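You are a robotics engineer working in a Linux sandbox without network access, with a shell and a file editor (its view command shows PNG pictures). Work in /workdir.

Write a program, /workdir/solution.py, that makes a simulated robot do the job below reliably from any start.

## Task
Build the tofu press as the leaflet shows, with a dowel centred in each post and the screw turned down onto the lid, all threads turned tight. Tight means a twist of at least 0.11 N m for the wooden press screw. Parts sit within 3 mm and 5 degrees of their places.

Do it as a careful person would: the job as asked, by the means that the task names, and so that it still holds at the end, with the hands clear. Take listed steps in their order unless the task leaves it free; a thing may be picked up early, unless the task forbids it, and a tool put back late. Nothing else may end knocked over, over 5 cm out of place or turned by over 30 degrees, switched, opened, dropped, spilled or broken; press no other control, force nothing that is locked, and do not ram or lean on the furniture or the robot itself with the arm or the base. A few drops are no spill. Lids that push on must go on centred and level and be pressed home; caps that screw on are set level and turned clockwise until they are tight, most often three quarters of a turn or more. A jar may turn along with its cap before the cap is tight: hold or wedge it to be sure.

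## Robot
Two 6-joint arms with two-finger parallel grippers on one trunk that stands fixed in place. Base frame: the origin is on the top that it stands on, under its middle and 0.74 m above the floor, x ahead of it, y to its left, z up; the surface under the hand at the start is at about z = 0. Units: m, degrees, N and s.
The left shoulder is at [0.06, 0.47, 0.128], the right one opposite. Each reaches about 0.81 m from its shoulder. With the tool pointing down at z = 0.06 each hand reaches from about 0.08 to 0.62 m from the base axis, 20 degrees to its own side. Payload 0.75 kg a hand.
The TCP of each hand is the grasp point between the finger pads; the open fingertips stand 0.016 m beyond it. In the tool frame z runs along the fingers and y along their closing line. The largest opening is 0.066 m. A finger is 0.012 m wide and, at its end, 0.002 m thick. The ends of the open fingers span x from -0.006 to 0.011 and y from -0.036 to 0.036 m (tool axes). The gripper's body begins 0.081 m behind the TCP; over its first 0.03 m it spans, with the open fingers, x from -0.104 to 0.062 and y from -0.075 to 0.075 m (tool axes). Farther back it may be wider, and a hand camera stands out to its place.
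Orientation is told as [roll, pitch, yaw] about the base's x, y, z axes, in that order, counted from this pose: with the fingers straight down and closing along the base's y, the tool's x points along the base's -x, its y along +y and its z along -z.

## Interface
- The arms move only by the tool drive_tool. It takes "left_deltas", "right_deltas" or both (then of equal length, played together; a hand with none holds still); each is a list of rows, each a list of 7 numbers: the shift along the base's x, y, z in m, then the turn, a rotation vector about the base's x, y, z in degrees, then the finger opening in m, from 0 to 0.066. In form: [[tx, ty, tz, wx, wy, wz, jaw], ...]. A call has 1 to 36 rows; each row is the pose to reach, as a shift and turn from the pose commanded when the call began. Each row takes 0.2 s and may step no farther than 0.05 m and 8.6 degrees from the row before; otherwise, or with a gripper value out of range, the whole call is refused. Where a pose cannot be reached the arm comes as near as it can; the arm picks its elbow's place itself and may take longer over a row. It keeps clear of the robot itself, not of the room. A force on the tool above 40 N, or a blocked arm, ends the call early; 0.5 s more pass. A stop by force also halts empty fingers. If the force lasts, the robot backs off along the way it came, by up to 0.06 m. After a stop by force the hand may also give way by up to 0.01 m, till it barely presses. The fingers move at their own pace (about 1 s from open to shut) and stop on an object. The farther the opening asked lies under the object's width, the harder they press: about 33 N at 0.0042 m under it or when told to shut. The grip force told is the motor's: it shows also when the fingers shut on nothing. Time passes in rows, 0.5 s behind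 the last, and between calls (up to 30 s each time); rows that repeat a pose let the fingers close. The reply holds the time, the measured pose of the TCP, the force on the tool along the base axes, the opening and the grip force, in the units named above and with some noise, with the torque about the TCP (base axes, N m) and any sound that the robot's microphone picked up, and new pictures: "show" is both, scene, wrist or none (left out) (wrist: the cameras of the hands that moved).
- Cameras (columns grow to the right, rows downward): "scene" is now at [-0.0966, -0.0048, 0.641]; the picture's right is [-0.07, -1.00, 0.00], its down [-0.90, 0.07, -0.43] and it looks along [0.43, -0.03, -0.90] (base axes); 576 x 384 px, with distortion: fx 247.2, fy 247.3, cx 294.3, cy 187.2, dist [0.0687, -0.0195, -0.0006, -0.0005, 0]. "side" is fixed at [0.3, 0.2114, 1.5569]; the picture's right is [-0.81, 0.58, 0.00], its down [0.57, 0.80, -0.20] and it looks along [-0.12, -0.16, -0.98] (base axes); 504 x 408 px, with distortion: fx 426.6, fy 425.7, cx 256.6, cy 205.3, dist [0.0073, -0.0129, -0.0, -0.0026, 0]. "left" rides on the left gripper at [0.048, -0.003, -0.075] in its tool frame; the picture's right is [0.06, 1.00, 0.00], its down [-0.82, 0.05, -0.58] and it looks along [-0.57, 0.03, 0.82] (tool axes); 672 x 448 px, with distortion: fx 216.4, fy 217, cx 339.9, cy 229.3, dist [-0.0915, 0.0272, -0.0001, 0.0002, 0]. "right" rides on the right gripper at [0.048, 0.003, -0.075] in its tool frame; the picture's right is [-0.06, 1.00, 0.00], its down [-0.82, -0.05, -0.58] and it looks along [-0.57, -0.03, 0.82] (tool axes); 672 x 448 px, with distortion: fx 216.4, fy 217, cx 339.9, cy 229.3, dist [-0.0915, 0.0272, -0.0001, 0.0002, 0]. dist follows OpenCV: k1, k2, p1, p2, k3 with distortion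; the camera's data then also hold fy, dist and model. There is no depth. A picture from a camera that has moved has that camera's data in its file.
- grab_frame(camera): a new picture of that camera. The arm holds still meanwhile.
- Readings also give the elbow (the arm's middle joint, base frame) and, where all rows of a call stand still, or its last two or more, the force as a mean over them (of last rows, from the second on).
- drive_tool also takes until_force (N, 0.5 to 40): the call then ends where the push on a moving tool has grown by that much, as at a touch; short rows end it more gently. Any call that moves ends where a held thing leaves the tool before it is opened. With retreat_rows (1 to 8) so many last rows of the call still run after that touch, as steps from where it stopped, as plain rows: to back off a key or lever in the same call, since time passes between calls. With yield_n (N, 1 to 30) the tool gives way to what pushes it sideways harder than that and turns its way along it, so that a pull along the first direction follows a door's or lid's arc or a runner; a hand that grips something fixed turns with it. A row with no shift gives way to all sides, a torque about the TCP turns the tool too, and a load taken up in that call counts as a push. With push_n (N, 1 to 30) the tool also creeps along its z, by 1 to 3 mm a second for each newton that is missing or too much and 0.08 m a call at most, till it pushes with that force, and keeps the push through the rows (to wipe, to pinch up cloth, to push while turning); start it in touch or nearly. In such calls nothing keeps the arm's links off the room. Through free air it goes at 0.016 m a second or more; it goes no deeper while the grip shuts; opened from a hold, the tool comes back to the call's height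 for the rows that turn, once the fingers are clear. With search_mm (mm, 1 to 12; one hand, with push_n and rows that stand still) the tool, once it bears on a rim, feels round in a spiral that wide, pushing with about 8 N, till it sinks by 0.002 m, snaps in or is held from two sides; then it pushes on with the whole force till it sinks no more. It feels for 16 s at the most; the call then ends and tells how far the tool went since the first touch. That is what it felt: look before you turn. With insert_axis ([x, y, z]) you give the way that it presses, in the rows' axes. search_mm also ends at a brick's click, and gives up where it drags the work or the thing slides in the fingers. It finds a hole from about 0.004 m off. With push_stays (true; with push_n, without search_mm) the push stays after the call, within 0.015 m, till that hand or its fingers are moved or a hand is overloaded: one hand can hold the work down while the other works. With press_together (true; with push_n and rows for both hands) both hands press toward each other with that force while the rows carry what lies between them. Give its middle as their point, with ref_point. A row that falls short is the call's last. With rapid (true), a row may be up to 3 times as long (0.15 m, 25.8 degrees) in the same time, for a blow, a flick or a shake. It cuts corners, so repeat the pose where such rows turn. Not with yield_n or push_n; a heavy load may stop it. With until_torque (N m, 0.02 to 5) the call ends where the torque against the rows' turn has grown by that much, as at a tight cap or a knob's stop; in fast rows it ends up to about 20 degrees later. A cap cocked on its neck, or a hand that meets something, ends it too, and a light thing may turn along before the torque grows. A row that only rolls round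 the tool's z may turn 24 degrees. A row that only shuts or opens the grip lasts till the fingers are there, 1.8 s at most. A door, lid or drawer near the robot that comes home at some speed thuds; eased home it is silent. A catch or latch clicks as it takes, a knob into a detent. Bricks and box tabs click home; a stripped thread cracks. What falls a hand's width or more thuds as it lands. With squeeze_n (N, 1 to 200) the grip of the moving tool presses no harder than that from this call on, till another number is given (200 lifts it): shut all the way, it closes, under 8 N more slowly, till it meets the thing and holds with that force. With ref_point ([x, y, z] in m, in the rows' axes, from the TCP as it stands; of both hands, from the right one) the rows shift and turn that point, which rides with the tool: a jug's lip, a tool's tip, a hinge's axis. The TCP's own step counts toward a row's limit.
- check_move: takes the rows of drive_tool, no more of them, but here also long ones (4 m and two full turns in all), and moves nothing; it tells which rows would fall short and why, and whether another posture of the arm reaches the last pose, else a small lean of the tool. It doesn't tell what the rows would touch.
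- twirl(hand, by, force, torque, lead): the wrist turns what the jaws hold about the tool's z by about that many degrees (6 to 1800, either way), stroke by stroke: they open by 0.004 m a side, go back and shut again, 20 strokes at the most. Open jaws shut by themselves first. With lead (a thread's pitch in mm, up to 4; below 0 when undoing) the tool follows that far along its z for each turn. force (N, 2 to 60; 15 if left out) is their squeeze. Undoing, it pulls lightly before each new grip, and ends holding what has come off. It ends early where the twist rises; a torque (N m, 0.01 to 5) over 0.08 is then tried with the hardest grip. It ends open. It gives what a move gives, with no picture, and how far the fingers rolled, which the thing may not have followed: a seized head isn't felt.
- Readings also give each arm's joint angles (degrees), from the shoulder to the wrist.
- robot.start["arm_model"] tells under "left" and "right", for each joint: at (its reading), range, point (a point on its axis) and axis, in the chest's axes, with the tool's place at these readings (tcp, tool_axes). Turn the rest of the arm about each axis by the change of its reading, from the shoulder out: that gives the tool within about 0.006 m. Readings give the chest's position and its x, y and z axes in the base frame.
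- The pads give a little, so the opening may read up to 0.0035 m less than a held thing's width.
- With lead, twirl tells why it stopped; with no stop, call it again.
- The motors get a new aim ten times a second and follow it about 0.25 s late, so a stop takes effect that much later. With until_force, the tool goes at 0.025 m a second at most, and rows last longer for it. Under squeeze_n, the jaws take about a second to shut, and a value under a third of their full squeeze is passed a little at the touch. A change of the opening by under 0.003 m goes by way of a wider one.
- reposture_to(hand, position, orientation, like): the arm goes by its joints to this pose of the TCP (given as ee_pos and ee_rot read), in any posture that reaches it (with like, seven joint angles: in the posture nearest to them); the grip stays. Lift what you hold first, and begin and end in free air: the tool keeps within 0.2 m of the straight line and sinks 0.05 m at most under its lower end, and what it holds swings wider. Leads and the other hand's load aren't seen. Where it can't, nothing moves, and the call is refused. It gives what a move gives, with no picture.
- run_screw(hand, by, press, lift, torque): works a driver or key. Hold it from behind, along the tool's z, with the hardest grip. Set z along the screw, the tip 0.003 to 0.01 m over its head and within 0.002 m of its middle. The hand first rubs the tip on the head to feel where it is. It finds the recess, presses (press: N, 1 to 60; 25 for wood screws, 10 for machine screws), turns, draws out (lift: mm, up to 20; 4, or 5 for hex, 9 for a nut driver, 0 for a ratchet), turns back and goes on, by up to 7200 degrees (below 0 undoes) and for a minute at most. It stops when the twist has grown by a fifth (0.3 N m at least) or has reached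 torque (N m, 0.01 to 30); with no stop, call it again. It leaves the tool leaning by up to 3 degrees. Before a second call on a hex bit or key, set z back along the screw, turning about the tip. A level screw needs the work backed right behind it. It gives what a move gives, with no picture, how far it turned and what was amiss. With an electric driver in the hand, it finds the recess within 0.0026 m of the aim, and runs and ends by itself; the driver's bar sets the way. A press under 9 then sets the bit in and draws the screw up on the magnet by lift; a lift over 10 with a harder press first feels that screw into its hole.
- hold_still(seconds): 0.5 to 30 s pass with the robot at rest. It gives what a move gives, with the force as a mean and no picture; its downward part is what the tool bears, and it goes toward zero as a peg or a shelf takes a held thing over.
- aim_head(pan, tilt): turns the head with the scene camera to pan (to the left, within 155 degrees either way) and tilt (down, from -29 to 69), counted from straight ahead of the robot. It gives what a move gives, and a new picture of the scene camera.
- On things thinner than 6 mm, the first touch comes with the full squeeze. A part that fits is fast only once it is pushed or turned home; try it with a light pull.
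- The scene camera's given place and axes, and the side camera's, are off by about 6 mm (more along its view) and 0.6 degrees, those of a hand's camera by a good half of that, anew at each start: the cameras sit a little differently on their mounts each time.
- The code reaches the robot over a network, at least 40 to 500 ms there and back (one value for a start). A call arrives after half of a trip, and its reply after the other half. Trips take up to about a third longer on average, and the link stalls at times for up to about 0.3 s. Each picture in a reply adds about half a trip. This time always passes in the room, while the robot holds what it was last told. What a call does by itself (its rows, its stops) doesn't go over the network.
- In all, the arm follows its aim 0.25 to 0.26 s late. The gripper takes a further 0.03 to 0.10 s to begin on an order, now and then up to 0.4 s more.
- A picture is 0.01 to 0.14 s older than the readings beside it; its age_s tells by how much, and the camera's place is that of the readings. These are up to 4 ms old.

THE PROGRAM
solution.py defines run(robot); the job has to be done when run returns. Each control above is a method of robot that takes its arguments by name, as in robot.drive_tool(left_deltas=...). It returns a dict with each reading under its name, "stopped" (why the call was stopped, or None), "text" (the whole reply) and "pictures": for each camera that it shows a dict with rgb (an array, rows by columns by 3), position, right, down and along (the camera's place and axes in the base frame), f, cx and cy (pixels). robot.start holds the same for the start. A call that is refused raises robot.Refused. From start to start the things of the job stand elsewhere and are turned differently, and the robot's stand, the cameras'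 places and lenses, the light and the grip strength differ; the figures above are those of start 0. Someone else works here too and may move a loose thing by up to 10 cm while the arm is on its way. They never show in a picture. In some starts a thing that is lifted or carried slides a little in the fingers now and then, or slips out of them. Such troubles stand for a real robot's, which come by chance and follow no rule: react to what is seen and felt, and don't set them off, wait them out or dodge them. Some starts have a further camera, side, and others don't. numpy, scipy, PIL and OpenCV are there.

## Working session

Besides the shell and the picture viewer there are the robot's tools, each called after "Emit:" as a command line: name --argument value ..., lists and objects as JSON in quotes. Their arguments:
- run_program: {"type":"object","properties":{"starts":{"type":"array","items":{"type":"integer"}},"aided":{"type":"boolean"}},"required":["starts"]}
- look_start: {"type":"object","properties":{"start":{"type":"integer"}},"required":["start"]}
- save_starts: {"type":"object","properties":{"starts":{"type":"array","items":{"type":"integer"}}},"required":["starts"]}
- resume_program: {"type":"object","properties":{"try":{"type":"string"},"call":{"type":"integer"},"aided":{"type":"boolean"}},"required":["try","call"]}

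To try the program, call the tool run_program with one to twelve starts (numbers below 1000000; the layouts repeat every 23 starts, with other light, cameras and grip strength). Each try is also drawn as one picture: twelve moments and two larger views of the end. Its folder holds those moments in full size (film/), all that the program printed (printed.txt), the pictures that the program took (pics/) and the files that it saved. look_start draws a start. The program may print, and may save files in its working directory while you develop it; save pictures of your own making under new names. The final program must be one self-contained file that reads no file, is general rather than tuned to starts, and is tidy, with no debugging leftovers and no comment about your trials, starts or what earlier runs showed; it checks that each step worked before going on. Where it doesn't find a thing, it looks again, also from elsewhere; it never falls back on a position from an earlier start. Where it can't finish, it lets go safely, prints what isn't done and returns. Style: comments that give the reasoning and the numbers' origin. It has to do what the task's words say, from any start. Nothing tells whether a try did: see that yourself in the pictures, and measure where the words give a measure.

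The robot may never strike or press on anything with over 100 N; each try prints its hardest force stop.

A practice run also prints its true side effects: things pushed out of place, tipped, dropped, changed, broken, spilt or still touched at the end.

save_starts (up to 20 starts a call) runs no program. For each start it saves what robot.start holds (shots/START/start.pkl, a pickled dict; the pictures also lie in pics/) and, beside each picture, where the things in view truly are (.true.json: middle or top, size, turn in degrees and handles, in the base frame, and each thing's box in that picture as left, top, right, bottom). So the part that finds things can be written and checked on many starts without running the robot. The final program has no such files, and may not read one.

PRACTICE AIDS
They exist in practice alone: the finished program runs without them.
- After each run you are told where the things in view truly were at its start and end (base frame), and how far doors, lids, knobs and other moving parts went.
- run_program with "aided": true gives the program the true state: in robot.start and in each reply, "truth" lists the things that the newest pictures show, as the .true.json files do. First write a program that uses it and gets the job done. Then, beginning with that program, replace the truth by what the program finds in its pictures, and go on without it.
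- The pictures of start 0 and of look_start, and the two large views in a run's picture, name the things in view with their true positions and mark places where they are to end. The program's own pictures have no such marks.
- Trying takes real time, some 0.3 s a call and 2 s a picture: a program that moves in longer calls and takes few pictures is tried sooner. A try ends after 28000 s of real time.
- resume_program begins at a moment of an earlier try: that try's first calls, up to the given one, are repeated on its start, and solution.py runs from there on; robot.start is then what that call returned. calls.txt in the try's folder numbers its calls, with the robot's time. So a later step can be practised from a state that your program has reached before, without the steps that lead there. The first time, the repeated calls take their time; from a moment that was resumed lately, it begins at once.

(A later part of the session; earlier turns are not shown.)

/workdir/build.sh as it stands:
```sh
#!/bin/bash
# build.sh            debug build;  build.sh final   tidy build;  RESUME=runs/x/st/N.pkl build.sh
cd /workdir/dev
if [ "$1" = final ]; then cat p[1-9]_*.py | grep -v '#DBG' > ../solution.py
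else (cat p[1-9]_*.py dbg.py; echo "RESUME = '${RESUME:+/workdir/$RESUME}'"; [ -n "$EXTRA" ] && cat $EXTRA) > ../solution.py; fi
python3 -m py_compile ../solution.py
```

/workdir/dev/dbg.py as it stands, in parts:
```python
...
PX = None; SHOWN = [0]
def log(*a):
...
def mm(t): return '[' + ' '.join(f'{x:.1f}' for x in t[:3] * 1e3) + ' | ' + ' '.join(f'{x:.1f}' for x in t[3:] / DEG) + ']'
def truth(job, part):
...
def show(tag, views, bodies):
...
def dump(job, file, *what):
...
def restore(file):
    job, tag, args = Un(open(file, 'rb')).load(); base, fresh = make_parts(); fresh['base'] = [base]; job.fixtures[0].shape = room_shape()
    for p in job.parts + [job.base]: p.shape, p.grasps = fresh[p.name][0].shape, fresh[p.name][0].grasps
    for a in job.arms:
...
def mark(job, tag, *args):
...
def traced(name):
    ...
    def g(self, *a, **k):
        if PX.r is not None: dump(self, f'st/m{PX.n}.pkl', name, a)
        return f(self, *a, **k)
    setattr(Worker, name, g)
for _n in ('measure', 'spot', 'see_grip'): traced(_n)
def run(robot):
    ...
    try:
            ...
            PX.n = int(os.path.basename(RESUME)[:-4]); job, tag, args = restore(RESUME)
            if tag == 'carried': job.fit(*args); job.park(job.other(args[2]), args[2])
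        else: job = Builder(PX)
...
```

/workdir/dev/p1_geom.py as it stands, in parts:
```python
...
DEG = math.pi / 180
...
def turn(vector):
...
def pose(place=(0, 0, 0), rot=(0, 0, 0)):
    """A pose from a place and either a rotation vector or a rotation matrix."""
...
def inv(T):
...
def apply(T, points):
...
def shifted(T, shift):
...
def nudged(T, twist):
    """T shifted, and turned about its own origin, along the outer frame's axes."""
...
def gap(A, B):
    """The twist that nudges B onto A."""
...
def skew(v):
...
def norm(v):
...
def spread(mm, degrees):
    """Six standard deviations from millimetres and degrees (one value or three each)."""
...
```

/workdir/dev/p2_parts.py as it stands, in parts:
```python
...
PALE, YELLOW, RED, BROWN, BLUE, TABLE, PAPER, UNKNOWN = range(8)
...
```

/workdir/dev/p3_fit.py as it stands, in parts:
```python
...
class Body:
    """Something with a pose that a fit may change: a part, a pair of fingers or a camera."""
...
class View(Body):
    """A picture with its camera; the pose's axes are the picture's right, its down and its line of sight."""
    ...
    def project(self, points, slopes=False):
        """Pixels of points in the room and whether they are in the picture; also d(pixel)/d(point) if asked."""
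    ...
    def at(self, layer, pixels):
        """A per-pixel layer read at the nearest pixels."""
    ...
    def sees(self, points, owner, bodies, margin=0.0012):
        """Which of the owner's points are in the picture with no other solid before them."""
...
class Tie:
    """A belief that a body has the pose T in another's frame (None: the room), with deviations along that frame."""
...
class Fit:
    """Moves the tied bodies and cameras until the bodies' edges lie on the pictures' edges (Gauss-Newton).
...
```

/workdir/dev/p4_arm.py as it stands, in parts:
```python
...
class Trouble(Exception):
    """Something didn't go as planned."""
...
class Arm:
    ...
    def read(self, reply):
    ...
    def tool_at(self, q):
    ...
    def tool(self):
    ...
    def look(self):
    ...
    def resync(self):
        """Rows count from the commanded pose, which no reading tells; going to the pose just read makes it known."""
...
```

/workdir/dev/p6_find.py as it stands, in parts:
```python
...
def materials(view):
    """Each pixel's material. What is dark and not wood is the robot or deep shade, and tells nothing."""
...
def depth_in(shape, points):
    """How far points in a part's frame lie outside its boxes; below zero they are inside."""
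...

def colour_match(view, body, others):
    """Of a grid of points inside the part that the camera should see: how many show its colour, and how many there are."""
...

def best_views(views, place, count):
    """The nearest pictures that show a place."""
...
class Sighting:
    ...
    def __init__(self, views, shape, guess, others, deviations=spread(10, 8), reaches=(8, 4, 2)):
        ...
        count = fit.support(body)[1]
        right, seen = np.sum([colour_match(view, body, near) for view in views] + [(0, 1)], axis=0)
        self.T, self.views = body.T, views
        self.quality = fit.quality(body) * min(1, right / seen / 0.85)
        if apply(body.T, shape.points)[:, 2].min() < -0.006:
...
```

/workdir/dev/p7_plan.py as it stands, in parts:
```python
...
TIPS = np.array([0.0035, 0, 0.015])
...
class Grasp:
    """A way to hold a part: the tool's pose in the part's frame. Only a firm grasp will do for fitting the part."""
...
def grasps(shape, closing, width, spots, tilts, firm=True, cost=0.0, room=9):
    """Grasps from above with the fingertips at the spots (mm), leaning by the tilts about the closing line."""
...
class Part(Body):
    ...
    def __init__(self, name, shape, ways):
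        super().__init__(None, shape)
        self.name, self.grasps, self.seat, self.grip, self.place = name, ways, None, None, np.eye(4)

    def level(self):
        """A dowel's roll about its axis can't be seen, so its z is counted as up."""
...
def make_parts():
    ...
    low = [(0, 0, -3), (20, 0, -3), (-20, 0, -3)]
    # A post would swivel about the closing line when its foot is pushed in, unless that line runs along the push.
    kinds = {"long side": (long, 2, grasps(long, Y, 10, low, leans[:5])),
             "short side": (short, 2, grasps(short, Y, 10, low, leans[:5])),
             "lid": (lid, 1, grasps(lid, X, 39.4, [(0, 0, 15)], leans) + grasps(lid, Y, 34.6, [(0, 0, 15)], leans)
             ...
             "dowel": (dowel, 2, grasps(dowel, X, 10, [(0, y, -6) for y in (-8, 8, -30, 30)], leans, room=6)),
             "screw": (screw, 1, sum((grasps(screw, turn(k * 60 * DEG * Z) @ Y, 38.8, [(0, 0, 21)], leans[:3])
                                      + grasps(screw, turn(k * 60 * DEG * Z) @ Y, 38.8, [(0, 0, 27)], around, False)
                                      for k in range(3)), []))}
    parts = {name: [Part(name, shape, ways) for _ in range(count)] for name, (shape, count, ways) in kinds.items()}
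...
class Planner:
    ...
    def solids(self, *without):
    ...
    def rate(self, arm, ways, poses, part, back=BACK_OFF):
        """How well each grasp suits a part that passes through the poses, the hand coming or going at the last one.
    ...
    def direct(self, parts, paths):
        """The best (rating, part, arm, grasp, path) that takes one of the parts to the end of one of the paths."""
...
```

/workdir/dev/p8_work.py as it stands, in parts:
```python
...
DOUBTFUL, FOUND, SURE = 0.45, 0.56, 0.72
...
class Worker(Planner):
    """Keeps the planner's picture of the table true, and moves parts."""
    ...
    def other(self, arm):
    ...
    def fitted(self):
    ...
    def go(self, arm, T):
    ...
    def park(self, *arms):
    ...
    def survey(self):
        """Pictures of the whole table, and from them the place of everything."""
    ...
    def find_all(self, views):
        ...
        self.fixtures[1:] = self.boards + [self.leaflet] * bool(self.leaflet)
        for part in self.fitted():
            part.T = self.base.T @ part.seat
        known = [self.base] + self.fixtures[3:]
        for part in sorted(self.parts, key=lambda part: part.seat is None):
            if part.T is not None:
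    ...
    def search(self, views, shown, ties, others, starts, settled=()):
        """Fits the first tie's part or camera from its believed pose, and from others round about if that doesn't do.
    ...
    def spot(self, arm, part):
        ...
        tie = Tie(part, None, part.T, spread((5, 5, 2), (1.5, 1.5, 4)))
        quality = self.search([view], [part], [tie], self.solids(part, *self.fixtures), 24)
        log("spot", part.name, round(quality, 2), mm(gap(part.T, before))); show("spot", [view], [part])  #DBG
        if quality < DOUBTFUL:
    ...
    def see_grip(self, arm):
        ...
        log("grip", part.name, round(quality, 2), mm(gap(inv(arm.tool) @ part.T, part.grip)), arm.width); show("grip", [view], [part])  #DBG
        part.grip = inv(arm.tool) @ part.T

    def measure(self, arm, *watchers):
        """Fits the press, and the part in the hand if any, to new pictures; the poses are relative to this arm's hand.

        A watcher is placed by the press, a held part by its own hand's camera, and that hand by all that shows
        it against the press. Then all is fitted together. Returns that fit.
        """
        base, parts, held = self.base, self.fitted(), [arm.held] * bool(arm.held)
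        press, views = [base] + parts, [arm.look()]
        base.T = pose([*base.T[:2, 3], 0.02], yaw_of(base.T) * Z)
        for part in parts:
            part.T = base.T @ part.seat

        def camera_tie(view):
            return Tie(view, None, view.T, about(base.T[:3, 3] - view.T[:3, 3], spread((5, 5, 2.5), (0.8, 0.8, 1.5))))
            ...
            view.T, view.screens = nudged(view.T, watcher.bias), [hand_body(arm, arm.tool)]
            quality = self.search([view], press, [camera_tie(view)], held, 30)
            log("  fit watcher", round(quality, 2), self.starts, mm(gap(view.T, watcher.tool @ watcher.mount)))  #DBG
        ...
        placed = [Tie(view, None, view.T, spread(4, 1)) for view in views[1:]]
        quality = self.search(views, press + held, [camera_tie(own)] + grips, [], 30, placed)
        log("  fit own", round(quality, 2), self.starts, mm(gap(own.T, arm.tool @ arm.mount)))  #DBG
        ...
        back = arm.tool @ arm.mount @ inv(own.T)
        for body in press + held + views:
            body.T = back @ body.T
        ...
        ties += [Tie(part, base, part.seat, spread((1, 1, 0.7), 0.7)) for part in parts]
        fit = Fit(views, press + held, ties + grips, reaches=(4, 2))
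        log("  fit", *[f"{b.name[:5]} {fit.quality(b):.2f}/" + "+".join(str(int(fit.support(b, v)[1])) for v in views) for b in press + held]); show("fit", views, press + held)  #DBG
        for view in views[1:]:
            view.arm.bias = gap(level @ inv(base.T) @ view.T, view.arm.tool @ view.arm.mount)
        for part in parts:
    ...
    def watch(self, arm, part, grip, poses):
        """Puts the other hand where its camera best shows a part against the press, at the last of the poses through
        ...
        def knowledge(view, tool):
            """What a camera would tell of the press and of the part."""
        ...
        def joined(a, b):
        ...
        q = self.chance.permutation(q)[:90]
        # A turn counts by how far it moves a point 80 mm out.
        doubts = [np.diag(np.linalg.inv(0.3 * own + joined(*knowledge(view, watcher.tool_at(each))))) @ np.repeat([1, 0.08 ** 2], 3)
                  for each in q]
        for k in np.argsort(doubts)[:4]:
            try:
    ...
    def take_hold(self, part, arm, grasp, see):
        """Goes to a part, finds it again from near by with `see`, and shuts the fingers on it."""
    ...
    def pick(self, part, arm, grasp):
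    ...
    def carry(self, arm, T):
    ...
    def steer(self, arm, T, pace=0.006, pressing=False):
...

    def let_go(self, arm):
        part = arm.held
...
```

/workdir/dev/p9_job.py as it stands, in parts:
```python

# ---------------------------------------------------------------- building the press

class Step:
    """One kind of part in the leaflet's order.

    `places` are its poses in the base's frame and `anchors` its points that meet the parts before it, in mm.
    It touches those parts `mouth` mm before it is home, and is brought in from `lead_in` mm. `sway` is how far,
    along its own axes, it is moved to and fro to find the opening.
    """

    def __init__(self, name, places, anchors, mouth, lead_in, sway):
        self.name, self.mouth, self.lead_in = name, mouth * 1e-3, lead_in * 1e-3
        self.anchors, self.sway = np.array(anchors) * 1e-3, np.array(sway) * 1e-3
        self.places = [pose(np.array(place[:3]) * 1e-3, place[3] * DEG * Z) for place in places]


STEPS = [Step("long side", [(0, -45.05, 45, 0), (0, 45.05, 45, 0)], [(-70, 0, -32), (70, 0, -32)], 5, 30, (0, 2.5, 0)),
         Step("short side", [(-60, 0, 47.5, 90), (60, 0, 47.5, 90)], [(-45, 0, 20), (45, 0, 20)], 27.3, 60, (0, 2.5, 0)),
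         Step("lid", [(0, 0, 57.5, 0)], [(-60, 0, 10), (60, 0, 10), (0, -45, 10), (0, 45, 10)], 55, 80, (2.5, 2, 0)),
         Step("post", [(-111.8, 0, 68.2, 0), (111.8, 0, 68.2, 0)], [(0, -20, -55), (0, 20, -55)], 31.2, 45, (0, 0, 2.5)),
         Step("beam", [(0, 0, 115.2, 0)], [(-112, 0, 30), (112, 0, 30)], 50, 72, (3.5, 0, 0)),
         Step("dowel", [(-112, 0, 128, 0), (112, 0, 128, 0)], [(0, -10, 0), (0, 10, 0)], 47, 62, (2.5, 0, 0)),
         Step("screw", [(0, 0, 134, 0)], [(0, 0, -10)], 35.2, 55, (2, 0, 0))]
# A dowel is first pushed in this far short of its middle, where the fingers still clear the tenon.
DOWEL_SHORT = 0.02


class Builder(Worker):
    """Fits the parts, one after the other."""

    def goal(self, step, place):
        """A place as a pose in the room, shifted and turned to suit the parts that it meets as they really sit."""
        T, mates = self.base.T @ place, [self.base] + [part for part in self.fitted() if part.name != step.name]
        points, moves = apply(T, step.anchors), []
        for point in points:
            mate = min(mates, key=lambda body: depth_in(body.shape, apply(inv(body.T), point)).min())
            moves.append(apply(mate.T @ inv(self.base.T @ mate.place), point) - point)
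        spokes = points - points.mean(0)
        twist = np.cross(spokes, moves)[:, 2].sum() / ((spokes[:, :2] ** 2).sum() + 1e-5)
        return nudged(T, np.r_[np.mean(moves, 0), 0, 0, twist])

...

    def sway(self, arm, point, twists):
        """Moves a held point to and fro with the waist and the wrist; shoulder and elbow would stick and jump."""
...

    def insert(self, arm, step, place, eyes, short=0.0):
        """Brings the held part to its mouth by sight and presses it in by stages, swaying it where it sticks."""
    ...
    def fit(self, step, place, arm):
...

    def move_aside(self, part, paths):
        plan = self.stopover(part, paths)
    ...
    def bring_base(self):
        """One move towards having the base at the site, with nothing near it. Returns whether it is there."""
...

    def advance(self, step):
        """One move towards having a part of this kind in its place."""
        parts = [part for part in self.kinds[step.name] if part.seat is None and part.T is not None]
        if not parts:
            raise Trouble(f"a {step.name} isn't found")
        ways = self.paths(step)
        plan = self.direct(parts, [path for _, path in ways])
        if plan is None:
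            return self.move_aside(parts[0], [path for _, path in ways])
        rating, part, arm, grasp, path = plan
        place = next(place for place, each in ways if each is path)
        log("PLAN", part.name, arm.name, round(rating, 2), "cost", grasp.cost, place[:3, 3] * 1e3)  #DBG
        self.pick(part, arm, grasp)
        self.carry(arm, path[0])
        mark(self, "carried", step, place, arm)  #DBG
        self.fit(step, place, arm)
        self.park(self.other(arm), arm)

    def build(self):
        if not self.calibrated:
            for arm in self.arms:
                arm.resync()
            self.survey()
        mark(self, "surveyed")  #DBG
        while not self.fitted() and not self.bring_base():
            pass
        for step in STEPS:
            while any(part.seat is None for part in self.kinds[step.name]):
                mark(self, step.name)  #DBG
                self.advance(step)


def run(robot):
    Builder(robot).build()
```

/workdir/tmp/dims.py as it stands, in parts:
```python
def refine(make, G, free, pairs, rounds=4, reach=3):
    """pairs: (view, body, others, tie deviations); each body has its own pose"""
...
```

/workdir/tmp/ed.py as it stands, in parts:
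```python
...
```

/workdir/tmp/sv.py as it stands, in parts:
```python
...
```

View /workdir/tmp/a.png

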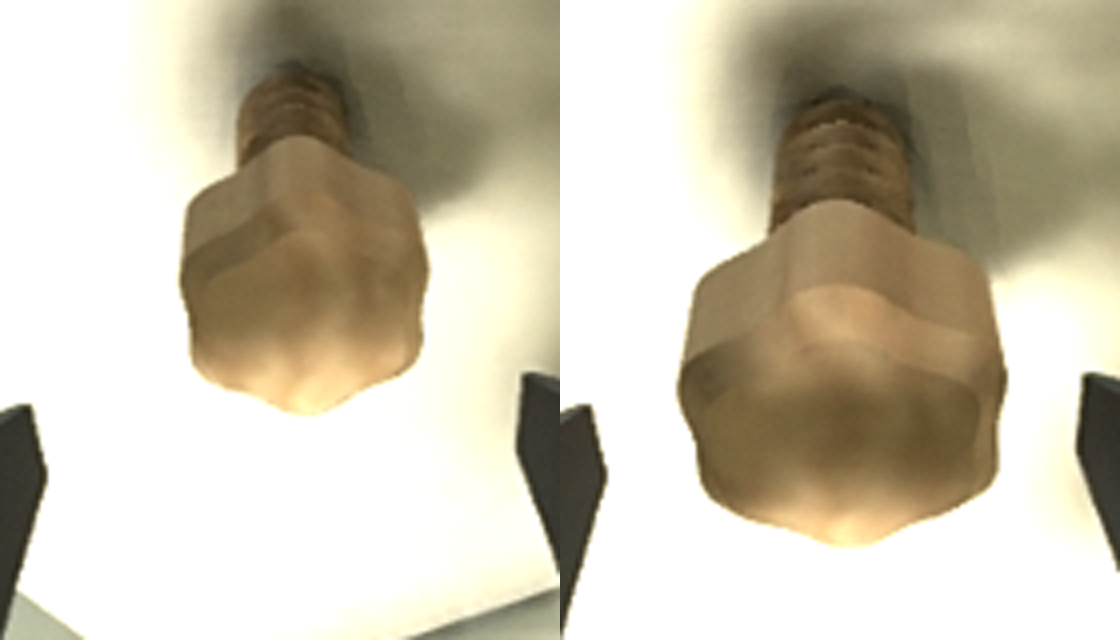

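```bash
cd /workdir
cat > tmp/e1.py <<'EOF'
exec(open('/workdir/tmp/ed.py').read())
# screw grasps: TCP on the axis
sub('p7_', '''             "screw": (screw, 1, sum((grasps(screw, turn(k * 60 * DEG * Z) @ Y, 38.8, [(0, 0, 21)], leans[:3])
                                      + grasps(screw, turn(k * 60 * DEG * Z) @ Y, 38.8, [(0, 0, 27)], around, False)
                                      for k in range(3)), []))}''',
'''             "screw": (screw, 1, coaxial + sum((grasps(screw, turn(a * Z) @ Y, 43.5, [(0, 0, 26)], around, False)
                                                for a in np.arange(4) * math.pi / 4), []))}''')
sub('p7_', '''    # A post would swivel''', '''    # A side that lies flat is taken by the tab beyond a notch, and stood up by leaning the hand the other way.
    long_tabs, short_tabs = [(-72.85, 0, 17), (72.85, 0, 17)], [(-57.85, 0, -11), (57.85, 0, -11)]
    # The screw is turned by the wrist's last joint, so the two share their axis.
    coaxial = [Grasp(turn(a * Z) @ [-TIPS[0], 0, 0.023], turn(a * Z) @ Y, -Z, 0.0435, 0, True, 0.009) for a in np.arange(12) * 30 * DEG]
    # A post would swivel''')
sub('p7_', "grasps(long, Y, 10, low, leans[:5])),", "grasps(long, Y, 10, low, leans[:5]) + grasps(long, X, 14.3, long_tabs, around, False, room=2.2)),")
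sub('p7_', "grasps(short, Y, 10, low, leans[:5])),", "grasps(short, Y, 10, low, leans[:5]) + grasps(short, X, 14.3, short_tabs, around, False, room=2.2)),")
sub('p7_', "self.name, self.grasps, self.seat, self.grip, self.place = name, ways, None, None, np.eye(4)", "self.name, self.grasps, self.seat, self.grip, self.place, self.refits = name, ways, None, None, np.eye(4), 0")
# watch
sub('p8_', '''        # A turn counts by how far it moves a point 80 mm out.
        doubts = [np.diag(np.linalg.inv(0.3 * own + joined(*knowledge(view, watcher.tool_at(each))))) @ np.repeat([1, 0.08 ** 2], 3)
                  for each in q]
''', '''        # The doubt that a view leaves is how far, squared and on average, the part's points could be off.
        levers = np.array([np.c_[np.eye(3), -skew(point)] for point in part.shape.skin @ T[:3, :3].T])
        moment = np.einsum("nik,nil->kl", levers, levers) / len(levers)
        doubts = [np.trace(np.linalg.solve(0.3 * own + joined(*knowledge(view, watcher.tool_at(each))), moment)) for each in q]
''')
sub('p8_', '''    def measure(self, arm, *watchers):''', '''    def measure(self, arm, *watchers, unsure=()):''')
sub('p8_', "Then all is fitted together. Returns that fit.", "Then all is fitted together. Unsure parts only hide things. Returns the pictures.")
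sub('p8_', '''        base, parts, held = self.base, self.fitted(), [arm.held] * bool(arm.held)
        press, views''', '''        base, parts, held = self.base, [part for part in self.fitted() if part not in unsure], [arm.held] * bool(arm.held)
        press, views''')
sub('p8_', '''        for part in parts:
            part.T = base.T @ part.seat

        def camera_tie''', '''        for part in self.fitted():
            part.T = base.T @ part.seat

        def camera_tie''')
sub('p8_', "[camera_tie(view)], held, 30)", "[camera_tie(view)], [*held, *unsure], 30)")
sub('p8_', "[camera_tie(own)] + grips, [], 30, placed)", "[camera_tie(own)] + grips, unsure, 30, placed)")
sub('p8_', "for body in press + held + views:", "for body in [*press, *held, *unsure, *views]:")
sub('p8_', "fit = Fit(views, press + held, ties + grips, reaches=(4, 2))\n", "fit = \\  #DBG\n        Fit(views, press + held, ties + grips, unsure, (4, 2))\n".replace("fit = \\  #DBG\n        ", "fit = "))
sub('p8_', '''            part.grip = inv(arm.tool) @ part.T
        return fit
''', '''            part.grip = inv(arm.tool) @ part.T
        return views

    def inspect(self, part, arm, *watchers):
        """Finds how a part that has just been let go sits in the press."""
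        views = self.measure(arm, *watchers, unsure=[part])
        part.T, others = self.base.T @ part.seat, self.solids(part, *self.fixtures)
        quality = self.search(views, [part], [Tie(part, None, part.T, spread(2, 2))], others, 16)
        quality *= colour_share(views, part, others)
        part.level()
        part.seat = inv(self.base.T) @ part.T
        log("SEAT", part.name, round(quality, 2), mm(gap(inv(part.place) @ part.seat, np.eye(4))), truth(self, part)); show("seat", views, [part] + others)  #DBG
        if quality < DOUBTFUL:
            raise Trouble(f"the {part.name} isn't where it was let go")
''')
sub('p8_', '''        quality = self.search([view], [part], [tie], self.solids(part, *self.fixtures), 24)
''', '''        others = self.solids(part, *self.fixtures)
        quality = self.search([view], [part], [tie], others, 24) * colour_share([view], part, others)
''')
sub('p8_', '''    def let_go(self, arm):''', '''    def home_in(self, arm, T):
        """Steers again and again, since friction leaves each move a millimetre or two off."""
        for k in range(4):
            self.steer(arm, T)
            miss = gap(T, arm.tool @ arm.held.grip)
            log("   home", mm(miss))  #DBG
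            if norm(miss[:3]) + 0.05 * norm(miss[3:]) < 0.001 + 0.0003 * k:
                break

    def let_go(self, arm):''')
s=open('/workdir/dev/p6_find.py').read()
a=s.index('def colour_match'); b=s.index('def best_views')
s=s[:a]+'''def colour_share(views, body, others):
    """From 0 to 1: how much of a grid of points inside the part shows in its colours; 85 % counts as all."""
    shape, grid = body.shape, np.mgrid[-0.7:0.8:0.7, -0.7:0.8:0.7, -0.7:0.8:0.7].reshape(3, -1).T
    points = apply(body.T, (shape.centres[:, None] + shape.halves[:, None] * grid).reshape(-1, 3))
    shown = np.concatenate([view.at(materials(view), view.project(points[view.sees(points, None, others)])[0]) for view in views])
    return min(1, np.isin(shown, shape.colours).sum() / ((shown != UNKNOWN).sum() + 1) / 0.85)


'''+s[b:]
s=s.replace('''        right, seen = np.sum([colour_match(view, body, near) for view in views] + [(0, 1)], axis=0)
''','').replace("fit.quality(body) * min(1, right / seen / 0.85)","fit.quality(body) * colour_share(views, body, near) if count else 0.0")
open('/workdir/dev/p6_find.py','w').write(s)
EOF
python3 tmp/e1.py; grep -n "fit = Fit(views, press" dev/p8_work.py
```

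```text
229:        fit = Fit(views, press + held, ties + grips, unsure, (4, 2))
```

```bash
cd /workdir; cat > tmp/e1.py <<'EOF'
exec(open('/workdir/tmp/ed.py').read())
sub('p8_', '''        for view in views[1:]:
            view.arm.bias''', '''        if fit.quality() < FOUND:
            raise Trouble("the pictures of the press don't agree")
        for view in views[1:]:
            view.arm.bias''')
s=open('/workdir/dev/p9_job.py').read()
sway=s[s.index('    def sway('):s.index('    def insert(')]
mid=s[s.index('    def move_aside('):s.index('    def advance(')]
s='''

# ---------------------------------------------------------------- building the press

class Step:
    """One kind of part in the leaflet's order. Lengths are given in mm and kept in m.

    `places` are its poses in the base's frame, and `anchors` its points that meet the parts before it. It touches
    those when it still has `mouth` to go, and is brought in from `lead_in`. Along its own axes, `sway` is how far it is
    moved to and fro to find the opening, and `limits` how far from its place it may seem before it is fitted anew:
    3 mm where the press itself holds it closer than the cameras can tell, else a camera's error less.
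    """

    def __init__(self, name, places, anchors, mouth, lead_in, sway, limits):
        self.name, self.mouth, self.lead_in = name, mouth * 1e-3, lead_in * 1e-3
        self.anchors, self.sway, self.limits = (np.array(values) * 1e-3 for values in (anchors, sway, limits))
        self.places = [pose(np.array(place[:3]) * 1e-3, place[3] * DEG * Z) for place in places]

    def misfit(self, place, seat):
        """How far a part is from its place; 1 is at the limit. A round part may be turned about its axis."""
        off = inv(place) @ seat
        axes = {"dowel": [1], "screw": [2]}.get(self.name, [0, 1, 2])
        return max(*np.abs(off[:3, 3]) / self.limits, *(norm((off - np.eye(4))[:3, k]) / (4 * DEG) for k in axes))


STEPS = [Step("long side", [(0, -45.05, 45, 0), (0, 45.05, 45, 0)], [(-70, 0, -32), (70, 0, -32)],
              mouth=5, lead_in=30, sway=(0, 2.5, 0), limits=(3, 3, 2)),
         Step("short side", [(-60, 0, 47.5, 90), (60, 0, 47.5, 90)], [(-45, 0, 20), (45, 0, 20)],
              mouth=27.3, lead_in=60, sway=(0, 2.5, 0), limits=(3, 3, 2)),
         Step("lid", [(0, 0, 57.5, 0)], [(-60, 0, 10), (60, 0, 10), (0, -45, 10), (0, 45, 10)],
              mouth=55, lead_in=80, sway=(2.5, 2, 0), limits=(1.8, 1.8, 2)),
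         Step("post", [(-111.8, 0, 68.2, 0), (111.8, 0, 68.2, 0)], [(0, -20, -55), (0, 20, -55)],
              mouth=31.2, lead_in=45, sway=(0, 0, 2.5), limits=(1.8, 3, 3)),
         Step("beam", [(0, 0, 115.2, 0)], [(-112, 0, 30), (112, 0, 30)],
              mouth=50, lead_in=72, sway=(3.5, 0, 0), limits=(3, 3, 2.2)),
         Step("dowel", [(-112, 0, 127.7, 0), (112, 0, 127.7, 0)], [(0, -10, 0), (0, 10, 0)],
              mouth=47, lead_in=62, sway=(2.5, 0, 0), limits=(3.5, 1.5, 3.5)),
         Step("screw", [(0, 0, 134, 0)], [(0, 0, -10)], mouth=35.2, lead_in=55, sway=(2, 0, 0), limits=(3, 3, 3))]
# A dowel is first pushed in this far short of its middle, where the fingers still clear the beam.
DOWEL_SHORT = 0.02


class Builder(Worker):
    """Fits the parts, one after the other."""

    def way_in(self, step, place):
        """The direction in the room in which a part goes home."""
        if step.name == "post":
            return -np.sign(place[0, 3]) * self.base.T[:3, 0]
        return (self.base.T @ place)[:3, 1] if step.name == "dowel" else -self.base.T[:3, 2]

    def goal(self, step, place, back=0.0):
        """The pose in the room of a part that has `back` to go, suited to the parts that it meets as they really sit.

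        Those have play, so the nearer it is to home, the more it draws them to where they belong.
        """
        T, mates = self.base.T @ place, [self.base] + [part for part in self.fitted() if part.name != step.name]
        points, moves = apply(T, step.anchors), []
        for point in points:
            mate = min(mates, key=lambda body: depth_in(body.shape, apply(inv(body.T), point)).min())
            moves.append(apply(mate.T @ inv(self.base.T @ mate.place), point) - point)
        spokes = points - points.mean(0)
        twist = np.cross(spokes, moves)[:, 2].sum() / ((spokes[:, :2] ** 2).sum() + 1e-5)
        share = 1 if step.name in ("dowel", "screw") else np.clip(back / (step.mouth - 0.006 + 1e-3), 0, 1)
        return shifted(nudged(T, np.r_[np.mean(moves, 0), 0, 0, twist] * share), -self.way_in(step, place) * back)

    def free_places(self, step):
        """The places of a step that no part has yet, each in every way round that a part can sit there."""
        taken = [part.place for part in self.fitted() if part.name == step.name]
        return [place @ pose(rot=by * DEG * Z) for place in step.places for by in range(0, 360, 60 if step.name == "screw" else 180)
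                if all(norm(gap(other, place)[:3]) > 0.01 for other in taken)]

    def paths(self, step):
        """For each free place: the place and the poses on the way into it."""
        end = {"dowel": DOWEL_SHORT, "screw": step.mouth}.get(step.name, 0)
        return [(place, [shifted(self.goal(step, place, step.lead_in), 0.004 * Z), self.goal(step, place, end)])
                for place in self.free_places(step)]

'''+sway+'''    def insert(self, arm, step, place, eyes, short):
        """Brings the held part to its mouth by sight and presses it in by stages, swaying it where it sticks."""
        part = arm.held

        def left():
            """How far the end of the part that is farthest from home still has to go."""
            self.measure(arm, *eyes)
            rest = (apply(self.goal(step, place), step.anchors) - apply(part.T, step.anchors)) @ self.way_in(step, place)
            log("  off", mm(gap(inv(self.goal(step, place, rest.max())) @ part.T, np.eye(4))), round(rest.max() * 1e3, 1), truth(self, part), arm.width)  #DBG
            return rest.max()

        def press_to(back):
            self.steer(arm, self.goal(step, place, back), 0.003)
            for size in (0, 1, 1.6):
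                if size:
                    log("   sway", size)  #DBG
                    sizes = np.sin(np.arange(1, 25) * math.pi / 4) * np.linspace(0.4, 1, 24) * size
                    self.sway(arm, part.T[:3, 3], sizes[:, None] * np.r_[part.T[:3, :3] @ step.sway, 0, 0, 0])
                if left() < max(back + 0.003, short + 0.0025):
                    return True
            return False

        rest = left()
        for attempt in range(4):
            if attempt or rest > step.mouth - 0.004:
                self.steer(arm, self.goal(step, place, step.mouth + 0.007))
                rest = left()
                self.home_in(arm, self.goal(step, place, step.mouth + 0.004))
            stops = [back for back in step.mouth - np.array([0.006, 0.016, 0.034]) if short + 0.003 < back < rest - 0.003]
            if all(press_to(back) for back in stops + [short - 0.0015 * (step.name != "dowel")]):
                break
        else:
            raise Trouble(f"the {part.name} doesn't find its way in")
        for _ in range(3):
            if not short and step.misfit(self.goal(step, place), part.T) > 0.6:
                self.home_in(arm, self.goal(step, place))
                left()

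    def fit(self, step, place, arm, short=0.0):
        """Fits the held part into its place, lets go, and looks at how it sits."""
        part = arm.held
        eyes = self.watch(arm, part, part.grip, [part.T, self.goal(step, place, short), self.goal(step, place, step.mouth)])
        if step.name == "screw": return self.screw_test(step, place, arm, eyes)  #DBG
        self.insert(arm, step, place, eyes, short)
        self.let_go(arm)
        part.place, part.seat = place, inv(self.base.T) @ part.T
        self.inspect(part, arm, *eyes)
        self.park(self.other(arm), arm)

    def refit(self, step, part):
        """Takes hold of a part where it sits in the press, and fits it anew."""
        ways, home = [way for way in part.grasps if way.firm], self.goal(step, part.place)
        ratings = [self.rate(arm, ways, [home, part.T], part) + self.rate(arm, ways, [home], part) - [way.cost for way in ways]
                   for arm in self.arms]
        hand, way = np.unravel_index(np.argmax(ratings), np.shape(ratings))
        part.refits += 1
        log("REFIT", part.name, hand, np.max(ratings), ways[way].T[:3, 3])  #DBG
        if np.max(ratings) > -np.inf:
            arm = self.arms[hand]
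            self.take_hold(part, arm, ways[way], lambda: self.measure(arm))
            part.seat = None
            self.fit(step, part.place, arm)

'''+mid+'''    def advance(self, step):
        """One move towards having a part of this kind in its place."""
        parts = [part for part in self.kinds[step.name] if part.seat is None and part.T is not None]
        if not parts:
            raise Trouble(f"a {step.name} isn't found")
        ways = self.paths(step)
        plan = self.direct(parts, [path for _, path in ways])
        if plan is None:
            return self.move_aside(parts[0], [path for _, path in ways])
        _, part, arm, grasp, path = plan
        place = next(place for place, each in ways if each is path)
        log("PLAN", part.name, arm.name, round(plan[0], 2), "cost", grasp.cost, place[:3, 3] * 1e3)  #DBG
        self.pick(part, arm, grasp)
        self.carry(arm, path[0])
        mark(self, "carried", step, place, arm, DOWEL_SHORT * (step.name == "dowel"))  #DBG
        self.fit(step, place, arm, DOWEL_SHORT * (step.name == "dowel"))

    def assemble(self):
        while not self.fitted() and not self.bring_base():
            pass
        for step in STEPS:
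            while True:
                mark(self, step.name)  #DBG
                parts = self.kinds[step.name]
                amiss = [part for part in parts if part.seat is not None and part.refits < 3
                         and step.misfit(inv(self.base.T) @ self.goal(step, part.place), part.seat) > 1]
                if amiss:
                    self.refit(step, amiss[0])
                elif any(part.seat is None for part in parts):
                    self.advance(step)
                else:
                    break

    def build(self):
        if not self.calibrated:
            for arm in self.arms:
                arm.resync()
            self.survey()
        mark(self, "surveyed")  #DBG
        self.assemble()


def run(robot):
    Builder(robot).build()
'''
open('/workdir/dev/p9_job.py','w').write(s)
sub('dbg', "if tag == 'carried': job.fit(*args); job.park(job.other(args[2]), args[2])", "if tag == 'carried': job.fit(*args)")
sub('dbg', "p.shape, p.grasps = fresh[p.name][0].shape, fresh[p.name][0].grasps", "p.shape, p.grasps, p.refits = fresh[p.name][0].shape, fresh[p.name][0].grasps, getattr(p, 'refits', 0)")
sub('dbg', "for _n in ('measure', 'spot', 'see_grip')", "for _n in ('measure', 'spot', 'see_grip', 'inspect')")
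sub('dbg', "dump(self, f'st/m{PX.n}.pkl', name, a)", "dump(self, f'st/{\"i\" if name == \"inspect\" else \"m\"}{PX.n}.pkl', name, a)")
EOF
python3 tmp/e1.py
cat > dev/x8.py <<'EOF'
def screw_test(self, step, place, arm, eyes):
    part = arm.held
    def left():
        self.measure(arm, *eyes); log("  off", mm(gap(inv(self.goal(step, place)) @ part.T, np.eye(4))), truth(self, part), arm.width)
        return gap(self.goal(step, place), part.T)[:3] @ self.way_in(step, place)
    left(); self.steer(arm, self.goal(step, place, step.mouth + 0.007)); rest = left(); self.home_in(arm, self.goal(step, place, step.mouth + 0.004))
    for depth in (0.005, 0.01, 0.015, 0.02, 0.025, 0.03, 0.035):
        self.steer(arm, self.goal(step, place, step.mouth - depth), 0.003); rest = left()
        if rest > step.mouth - depth + 0.004: break
    mark(self, 'inbore', step, place, arm)
    for k in range(3):
        r = self.robot.twirl(hand=arm.name, by=360, force=15, torque=0.15, lead=4); arm.read(r)
        log('TWIRL', r['text'].split('left_ee_pos')[0][-500:], r['text'][-500:], r['stopped'], arm.tool[:3, 3] * 1e3, arm.q / DEG, arm.width)
        v = arm.look(); eyes[0].look(); log([t for t in PX.last['truth'] if 'screw' in t['name']])
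    raise Trouble('end of test')
Builder.screw_test = screw_test
EOF
RESUME=runs/021_start1/st/409.pkl EXTRA=x8.py ./build.sh
```

```text
(no output)
```

Emit:
resume_program --try "021_start1" --call 409 --aided true

```text
start 1: the program ran to its end; ended at 777 s after 0 calls; force stops 0; side effects: none; picture: runs/022_start1/film.png
truly, at the start (base frame, m): tofu press base middle [0.359, 0.014, 0.02], turned 119.0 degrees; long mould side middle [0.475, 0.433, 0.04], turned -89.0 degrees; short mould side middle [0.35, 0.442, 0.038], turned -89.0 degrees; press post middle [0.293, -0.412, 0.092], turned -38.0 degrees; beam dowel middle [0.338, -0.24, 0.024], turned -97.0 degrees; long mould side middle [0.415, 0.432, 0.04], turned -89.0 degrees; short mould side middle [0.29, 0.441, 0.038], turned -89.0 degrees; press post middle [0.552, -0.248, 0.082], turned -127.0 degrees; beam dowel middle [0.329, -0.309, 0.024], turned -97.0 degrees; mould lid middle [0.166, 0.327, 0.038], turned 50.0 degrees; press beam middle [0.218, -0.379, 0.033], turned -92.0 degrees; wooden press screw middle [0.54, -0.411, 0.039], turned 32.0 degrees; blue draining board middle [0.381, 0.377, 0.011], turned -89.0 degrees; tofu press leaflet middle [0.625, 0.015, 0.133], turned -90.0 degrees; blue draining board middle [0.34, -0.342, 0.018], turned -97.0 degrees
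truly, at the end (base frame, m): tofu press base middle [0.257, 0.002, 0.02], turned -179.0 degrees; long mould side middle [0.258, -0.048, 0.065], turned 1.0 degrees; short mould side middle [0.198, -0.007, 0.082], turned -89.0 degrees; press post middle [0.42, -0.009, 0.042], turned 11.0 degrees; beam dowel middle [0.145, -0.022, 0.146], turned -178.0 degrees; long mould side middle [0.256, 0.052, 0.065], turned 1.0 degrees; short mould side middle [0.318, -0.004, 0.082], turned -89.0 degrees; press post middle [0.144, 0.0, 0.088], turned 0.0 degrees; beam dowel middle [0.405, -0.139, 0.006], turned -26.0 degrees; mould lid middle [0.259, 0.01, 0.091], turned -179.0 degrees; press beam middle [0.257, -0.001, 0.133], turned 0.0 degrees; wooden press screw middle [0.54, -0.411, 0.039], turned 32.0 degrees; blue draining board middle [0.38, 0.377, 0.011], turned -89.0 degrees; blue draining board middle [0.341, -0.34, 0.018], turned -97.0 degrees

409 0s END cpu 0
```

```bash
cd /workdir; tail -12 runs/022_start1/log.txt | cut -c1-200
```

```text
  File "solution.py", line 2071, in build
    self.assemble()
    ~~~~~~~~~~~~~^^
  File "solution.py", line 2057, in assemble
    and step.misfit(inv(self.base.T) @ self.goal(step, part.place), part.seat) > 1]
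                                       ~~~~~~~~~^^^^^^^^^^^^^^^^^^
  File "solution.py", line 1904, in goal
    share = 1 if step.name in ("dowel", "screw") else np.clip(back / (step.mouth - 0.006 + 1e-3), 0, 1)
                                                              ~~~~~^~~~~~~~~~~~~~~~~~~~~~~~~~~~~
ZeroDivisionError: float division by zero

409 0s END cpu 0
```

```bash
cd /workdir; cat > tmp/z2.py <<'EOF'
import sys; sys.path.insert(0,'/workdir/tmp')
from lib import *
best=[]
for f in glob.glob('/workdir/runs/004_start0/pics/*.png'):
    c=json.load(open(f[:-4]+'.json')); c['rgb']=cv2.imread(f)[...,::-1]
    try: v=View(c)
    except Exception as e: print(e,c.keys()); break
    t=[t for t in truthof(0) if 'screw' in t['name']][0]; p=np.array(t['centre'])
    px,ins=v.project(p[None]); d=v.T[:3,3]-p
    if ins[0]: best.append((norm(d[:2])/norm(d)**2,f,px[0],norm(d),d))
best.sort(key=lambda b:-b[0]); ims=[]
for b in best[:3]:
    print(b); u,w=b[2].astype(int); im=cv2.imread(b[1]); im=cv2.copyMakeBorder(im,80,80,80,80,0)[w:w+160,u:u+160]; ims.append(cv2.resize(cv2.convertScaleAbs(im,alpha=1.4),None,fx=3.5,fy=3.5,interpolation=cv2.INTER_CUBIC))
cv2.imwrite('/workdir/tmp/a.png',np.hstack(ims))
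EOF
python3 tmp/z2.py; cat tmp/x1.py tmp/x2.py | cut -c1-240
```

```text
(5.1149571806212695, '/workdir/runs/004_start0/pics/052_right.png', array([355.09, 130.43]), 0.1510433712547492, array([-0.12, -0.01,  0.1 ]))
(4.327885775394094, '/workdir/runs/004_start0/pics/048_right.png', array([289.74, 251.03]), 0.17169138009812837, array([-0.12,  0.03,  0.11]))
(3.4066040767557877, '/workdir/runs/004_start0/pics/044_right.png', array([267.32, 295.94]), 0.2545276605793563, array([-0.21,  0.06,  0.13]))
exec(open('/workdir/tmp/lib.py').read())
NM={'long mould side':'long side','short mould side':'short side','mould lid':'lid','press post':'post','press beam':'beam','beam dowel':'dowel','wooden press screw':'screw'}
def world(s):
    P=Planner(Fake(startof(s))); C=pickle.load(open('/workdir/tmp/cal.pkl','rb'))[s]; D=pickle.load(open(f'/workdir/tmp/det{s}.pkl','rb'))
    for a in P.arms: a.mount,a.white,a.offsets.values,a.sag.values=C['arms'][a.name]; a.q=a.joints_for(pose([0.33,0.44*a.side,0.32],DOWN))
    P.base.T=C['base']
    for n,T in D['parts'][1:]:
        if 'dowel' in n: y=T[:3,1]; x=unit(np.cross(y,Z)); T=pose(T[:3,3],np.c_[x,y,np.cross(x,y)])
        next(p for p in P.kinds[NM[n]] if p.T is None).T=T
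    for T in D['boards']:
        if T[1,0]>0: T=T@pose(rot=Z*math.pi)
        P.boards.append(Body(T,rack_board_shape() if T[1,3]>0 else cradle_board_shape()))
    P.leaflet=Body(D['leaf'],leaflet_shape()); P.fixtures+=P.boards+[P.leaflet]
    return P
if __name__=='__main__':
  for s in map(int,sys.argv[1:]):
    t=time.time(); P=world(s); t1=time.time(); S=P.choose_site(); print(s,'site',S[:2,3]*1e3,round(yaw_of(S)/DEG),'from',(P.base.T[:2,3]*1e3).round(),round(yaw_of(P.base.T)/DEG),end=' ')
    ways=list(itertools.islice(P.base_ways(S),8))
    if not ways: print('NO WAY'); continue
    bl=[P.in_the_way(w,P.loose(),0.012) for w in ways]; k=int(np.argmin([len(b) for b in bl])); w=ways[k]; print(len(ways),k,[b.name for b in bl[k]],end=' ')
    for b in bl[k]: b.T=None
    for i in range(4):
        d=P.drag_plan(w)
        if d is None: print('NO DRAG',end=''); break
        print(d[0].name,len(d[2]),'/',len(w),round(d[1].cost,2),end='; '); w=w[len(d[2])-1:]; P.base.T=w[0]
        if len(w)==1: break
    print(round(t1-t,1),round(time.time()-t1,1))
exec(open('/workdir/tmp/x1.py').read().split("if __name__")[0].replace('Planner(','Builder('))
def log(*a): pass
for s in map(int,sys.argv[1:]):
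    t=time.time(); P=world(s); S=P.choose_site(); P.base.T=S; print(s,end=' ')
    zone = Body(S, block_shape(((-190, 190), (-115, 115), (-20, 200)))); P.kept_free=[zone]
    def aside(part,paths):
        pl=P.stopover(part,paths)
        if pl is None: print('NOSTOP',part.name,end=' '); return False
        print('via',part.name,pl[2].name[0],end=' '); part.T=pl[4][-1]; return True
    for part in P.loose():
        if distance(carried(part.shape, part.T[None]), 0.0, [zone])[0] < 0: aside(part,[p for _,p in P.paths(next(x for x in STEPS if x.name==part.name))])
    print('|',end=' ')
    for step in STEPS:
        for it in range(6):
            parts=[p for p in P.kinds[step.name] if p.seat is None]
            if not parts: break
            ways=P.paths(step); pl=P.direct(parts,[p for _,p in ways])
            if pl is None:
                if not aside(parts[0],[p for _,p in ways]): break
                continue
            r,part,arm,g,path=pl; place=next(a for a,b in ways if b is path); home=arm.q
            try:
                q=arm.joints_for(part.T@g.T@pose(-BACK_OFF*Z)); arm.jaw=g.opening; n1=len(P.route(arm,q)); arm.q=arm.joints_for(shifted(part.T@g.T,P.lift_for(part,part.T))); arm.held=part; part.grip=inv(g.T); arm.jaw=0
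                n2=len(P.route(arm,arm.joints_for(path[0]@g.T)))
            except Trouble as e: n1=n2='X'
            print(f'{step.name[:2]}:{arm.name[0]}{r:.1f}/{n1}{n2}',end=' '); arm.held=None; arm.q=home; arm.jaw=OPEN
            part.place=part.seat=place; part.T=S@place
    print(round(time.time()-t),flush=True)
```

View /workdir/tmp/a.png

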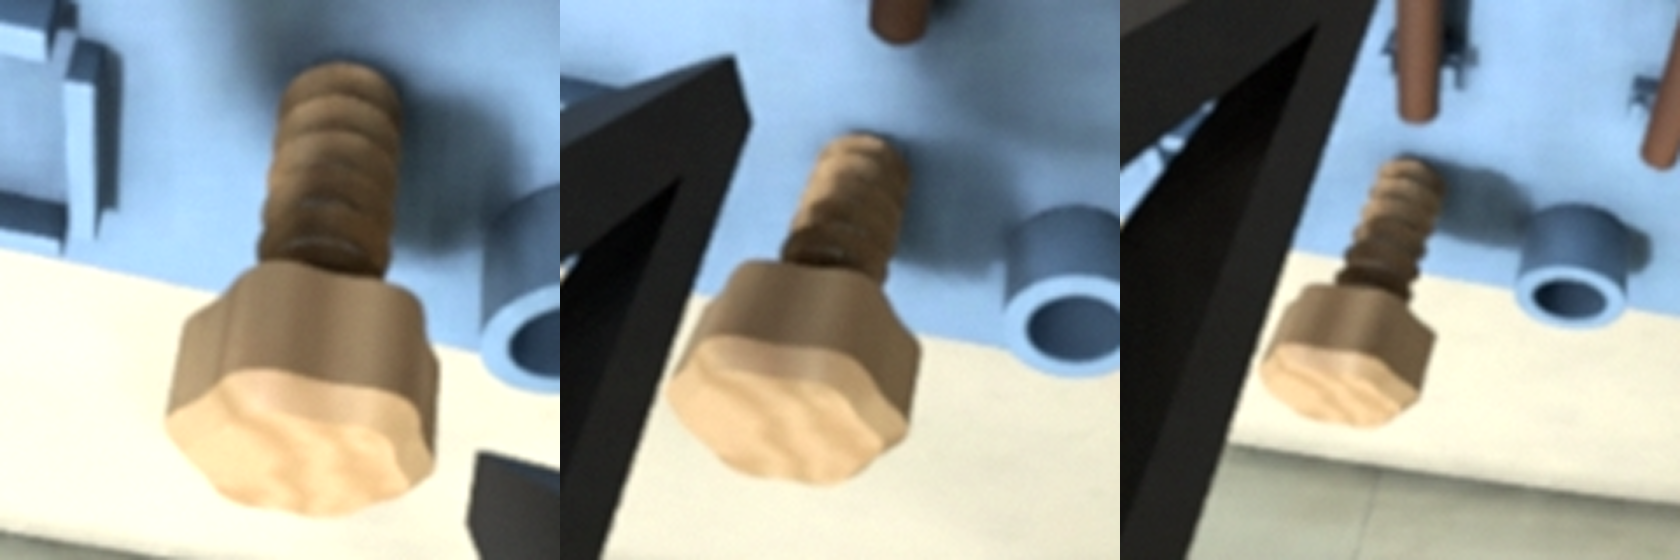

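```bash
cd /workdir; cat > tmp/e1.py <<'EOF'
exec(open('/workdir/tmp/ed.py').read())
sub('p9_', "np.clip(back / (step.mouth - 0.006 + 1e-3), 0, 1)", "np.clip(1.2 * back / step.mouth, 0, 1)")
EOF
python3 tmp/e1.py
cat >> dev/x8.py <<'EOF'
def assemble(self):
    beam = self.kinds['beam'][0]; self.fixtures.append(Body(self.base.T, self.base.shape))
    sh = copy.copy(beam.shape); dz = (beam.T[2, 3] - 0.02) * Z
    for k in ('points', 'centres', 'skin', 'low', 'high'): setattr(sh, k, getattr(sh, k) + dz)
    self.base.shape, self.base.T = sh, shifted(beam.T, -dz); self.parts.remove(beam)
    step = STEPS[-1]; step.places = [pose(dz + 0.0188 * Z)]
    self.advance(step)
Builder.assemble = assemble
EOF
cat > tmp/z3.py <<'EOF'
exec(open('/workdir/tmp/st.py').read())
J,tag,a=state('021_start1',46)
Worker.pick=lambda *a:print('pick',a[2].name); Worker.carry=lambda *a:None; Builder.fit=lambda *a:print('fit'); mark=lambda *a:None
J.assemble()
EOF
EXTRA=x8.py ./build.sh; python3 tmp/z3.py
```

```text
PLAN screw right 5.0 cost 0 [ 0.    0.   31.68]
pick right
fit
```

Emit:
run_program --starts '[1]' --aided true

```text
start 1: the program ran to its end; ended at 371 s after 81 calls; force stops 0; side effects: tofu post is still touched; picture: runs/023_start1/film.png
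truly, at the start (base frame, m): tofu press base middle [0.359, 0.014, 0.02], turned 119.0 degrees; long mould side middle [0.475, 0.433, 0.04], turned -89.0 degrees; short mould side middle [0.35, 0.442, 0.038], turned -89.0 degrees; press post middle [0.293, -0.412, 0.092], turned -38.0 degrees; beam dowel middle [0.338, -0.24, 0.024], turned -97.0 degrees; long mould side middle [0.415, 0.432, 0.04], turned -89.0 degrees; short mould side middle [0.29, 0.441, 0.038], turned -89.0 degrees; press post middle [0.552, -0.248, 0.082], turned -127.0 degrees; beam dowel middle [0.329, -0.309, 0.024], turned -97.0 degrees; mould lid middle [0.166, 0.327, 0.038], turned 50.0 degrees; press beam middle [0.218, -0.379, 0.033], turned -92.0 degrees; wooden press screw middle [0.54, -0.411, 0.039], turned 32.0 degrees; blue draining board middle [0.381, 0.377, 0.011], turned -89.0 degrees; tofu press leaflet middle [0.625, 0.015, 0.133], turned -90.0 degrees; blue draining board middle [0.34, -0.342, 0.018], turned -97.0 degrees
truly, at the end (base frame, m): tofu press base middle [0.359, 0.014, 0.02], turned 119.0 degrees; long mould side middle [0.475, 0.433, 0.04], turned -89.0 degrees; short mould side middle [0.35, 0.442, 0.038], turned -89.0 degrees; press post middle [0.29, -0.403, 0.093], turned -72.0 degrees; beam dowel middle [0.338, -0.24, 0.024], turned -97.0 degrees; long mould side middle [0.415, 0.432, 0.04], turned -89.0 degrees; short mould side middle [0.29, 0.441, 0.038], turned -89.0 degrees; press post middle [0.552, -0.248, 0.082], turned -127.0 degrees; beam dowel middle [0.33, -0.309, 0.024], turned -97.0 degrees; mould lid middle [0.166, 0.327, 0.038], turned 50.0 degrees; press beam middle [0.229, -0.371, 0.033], turned -99.0 degrees; wooden press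 screw middle [0.229, -0.371, 0.079], turned 75.0 degrees; blue draining board middle [0.341, -0.342, 0.018], turned -97.0 degrees

81 370s END cpu 40
```

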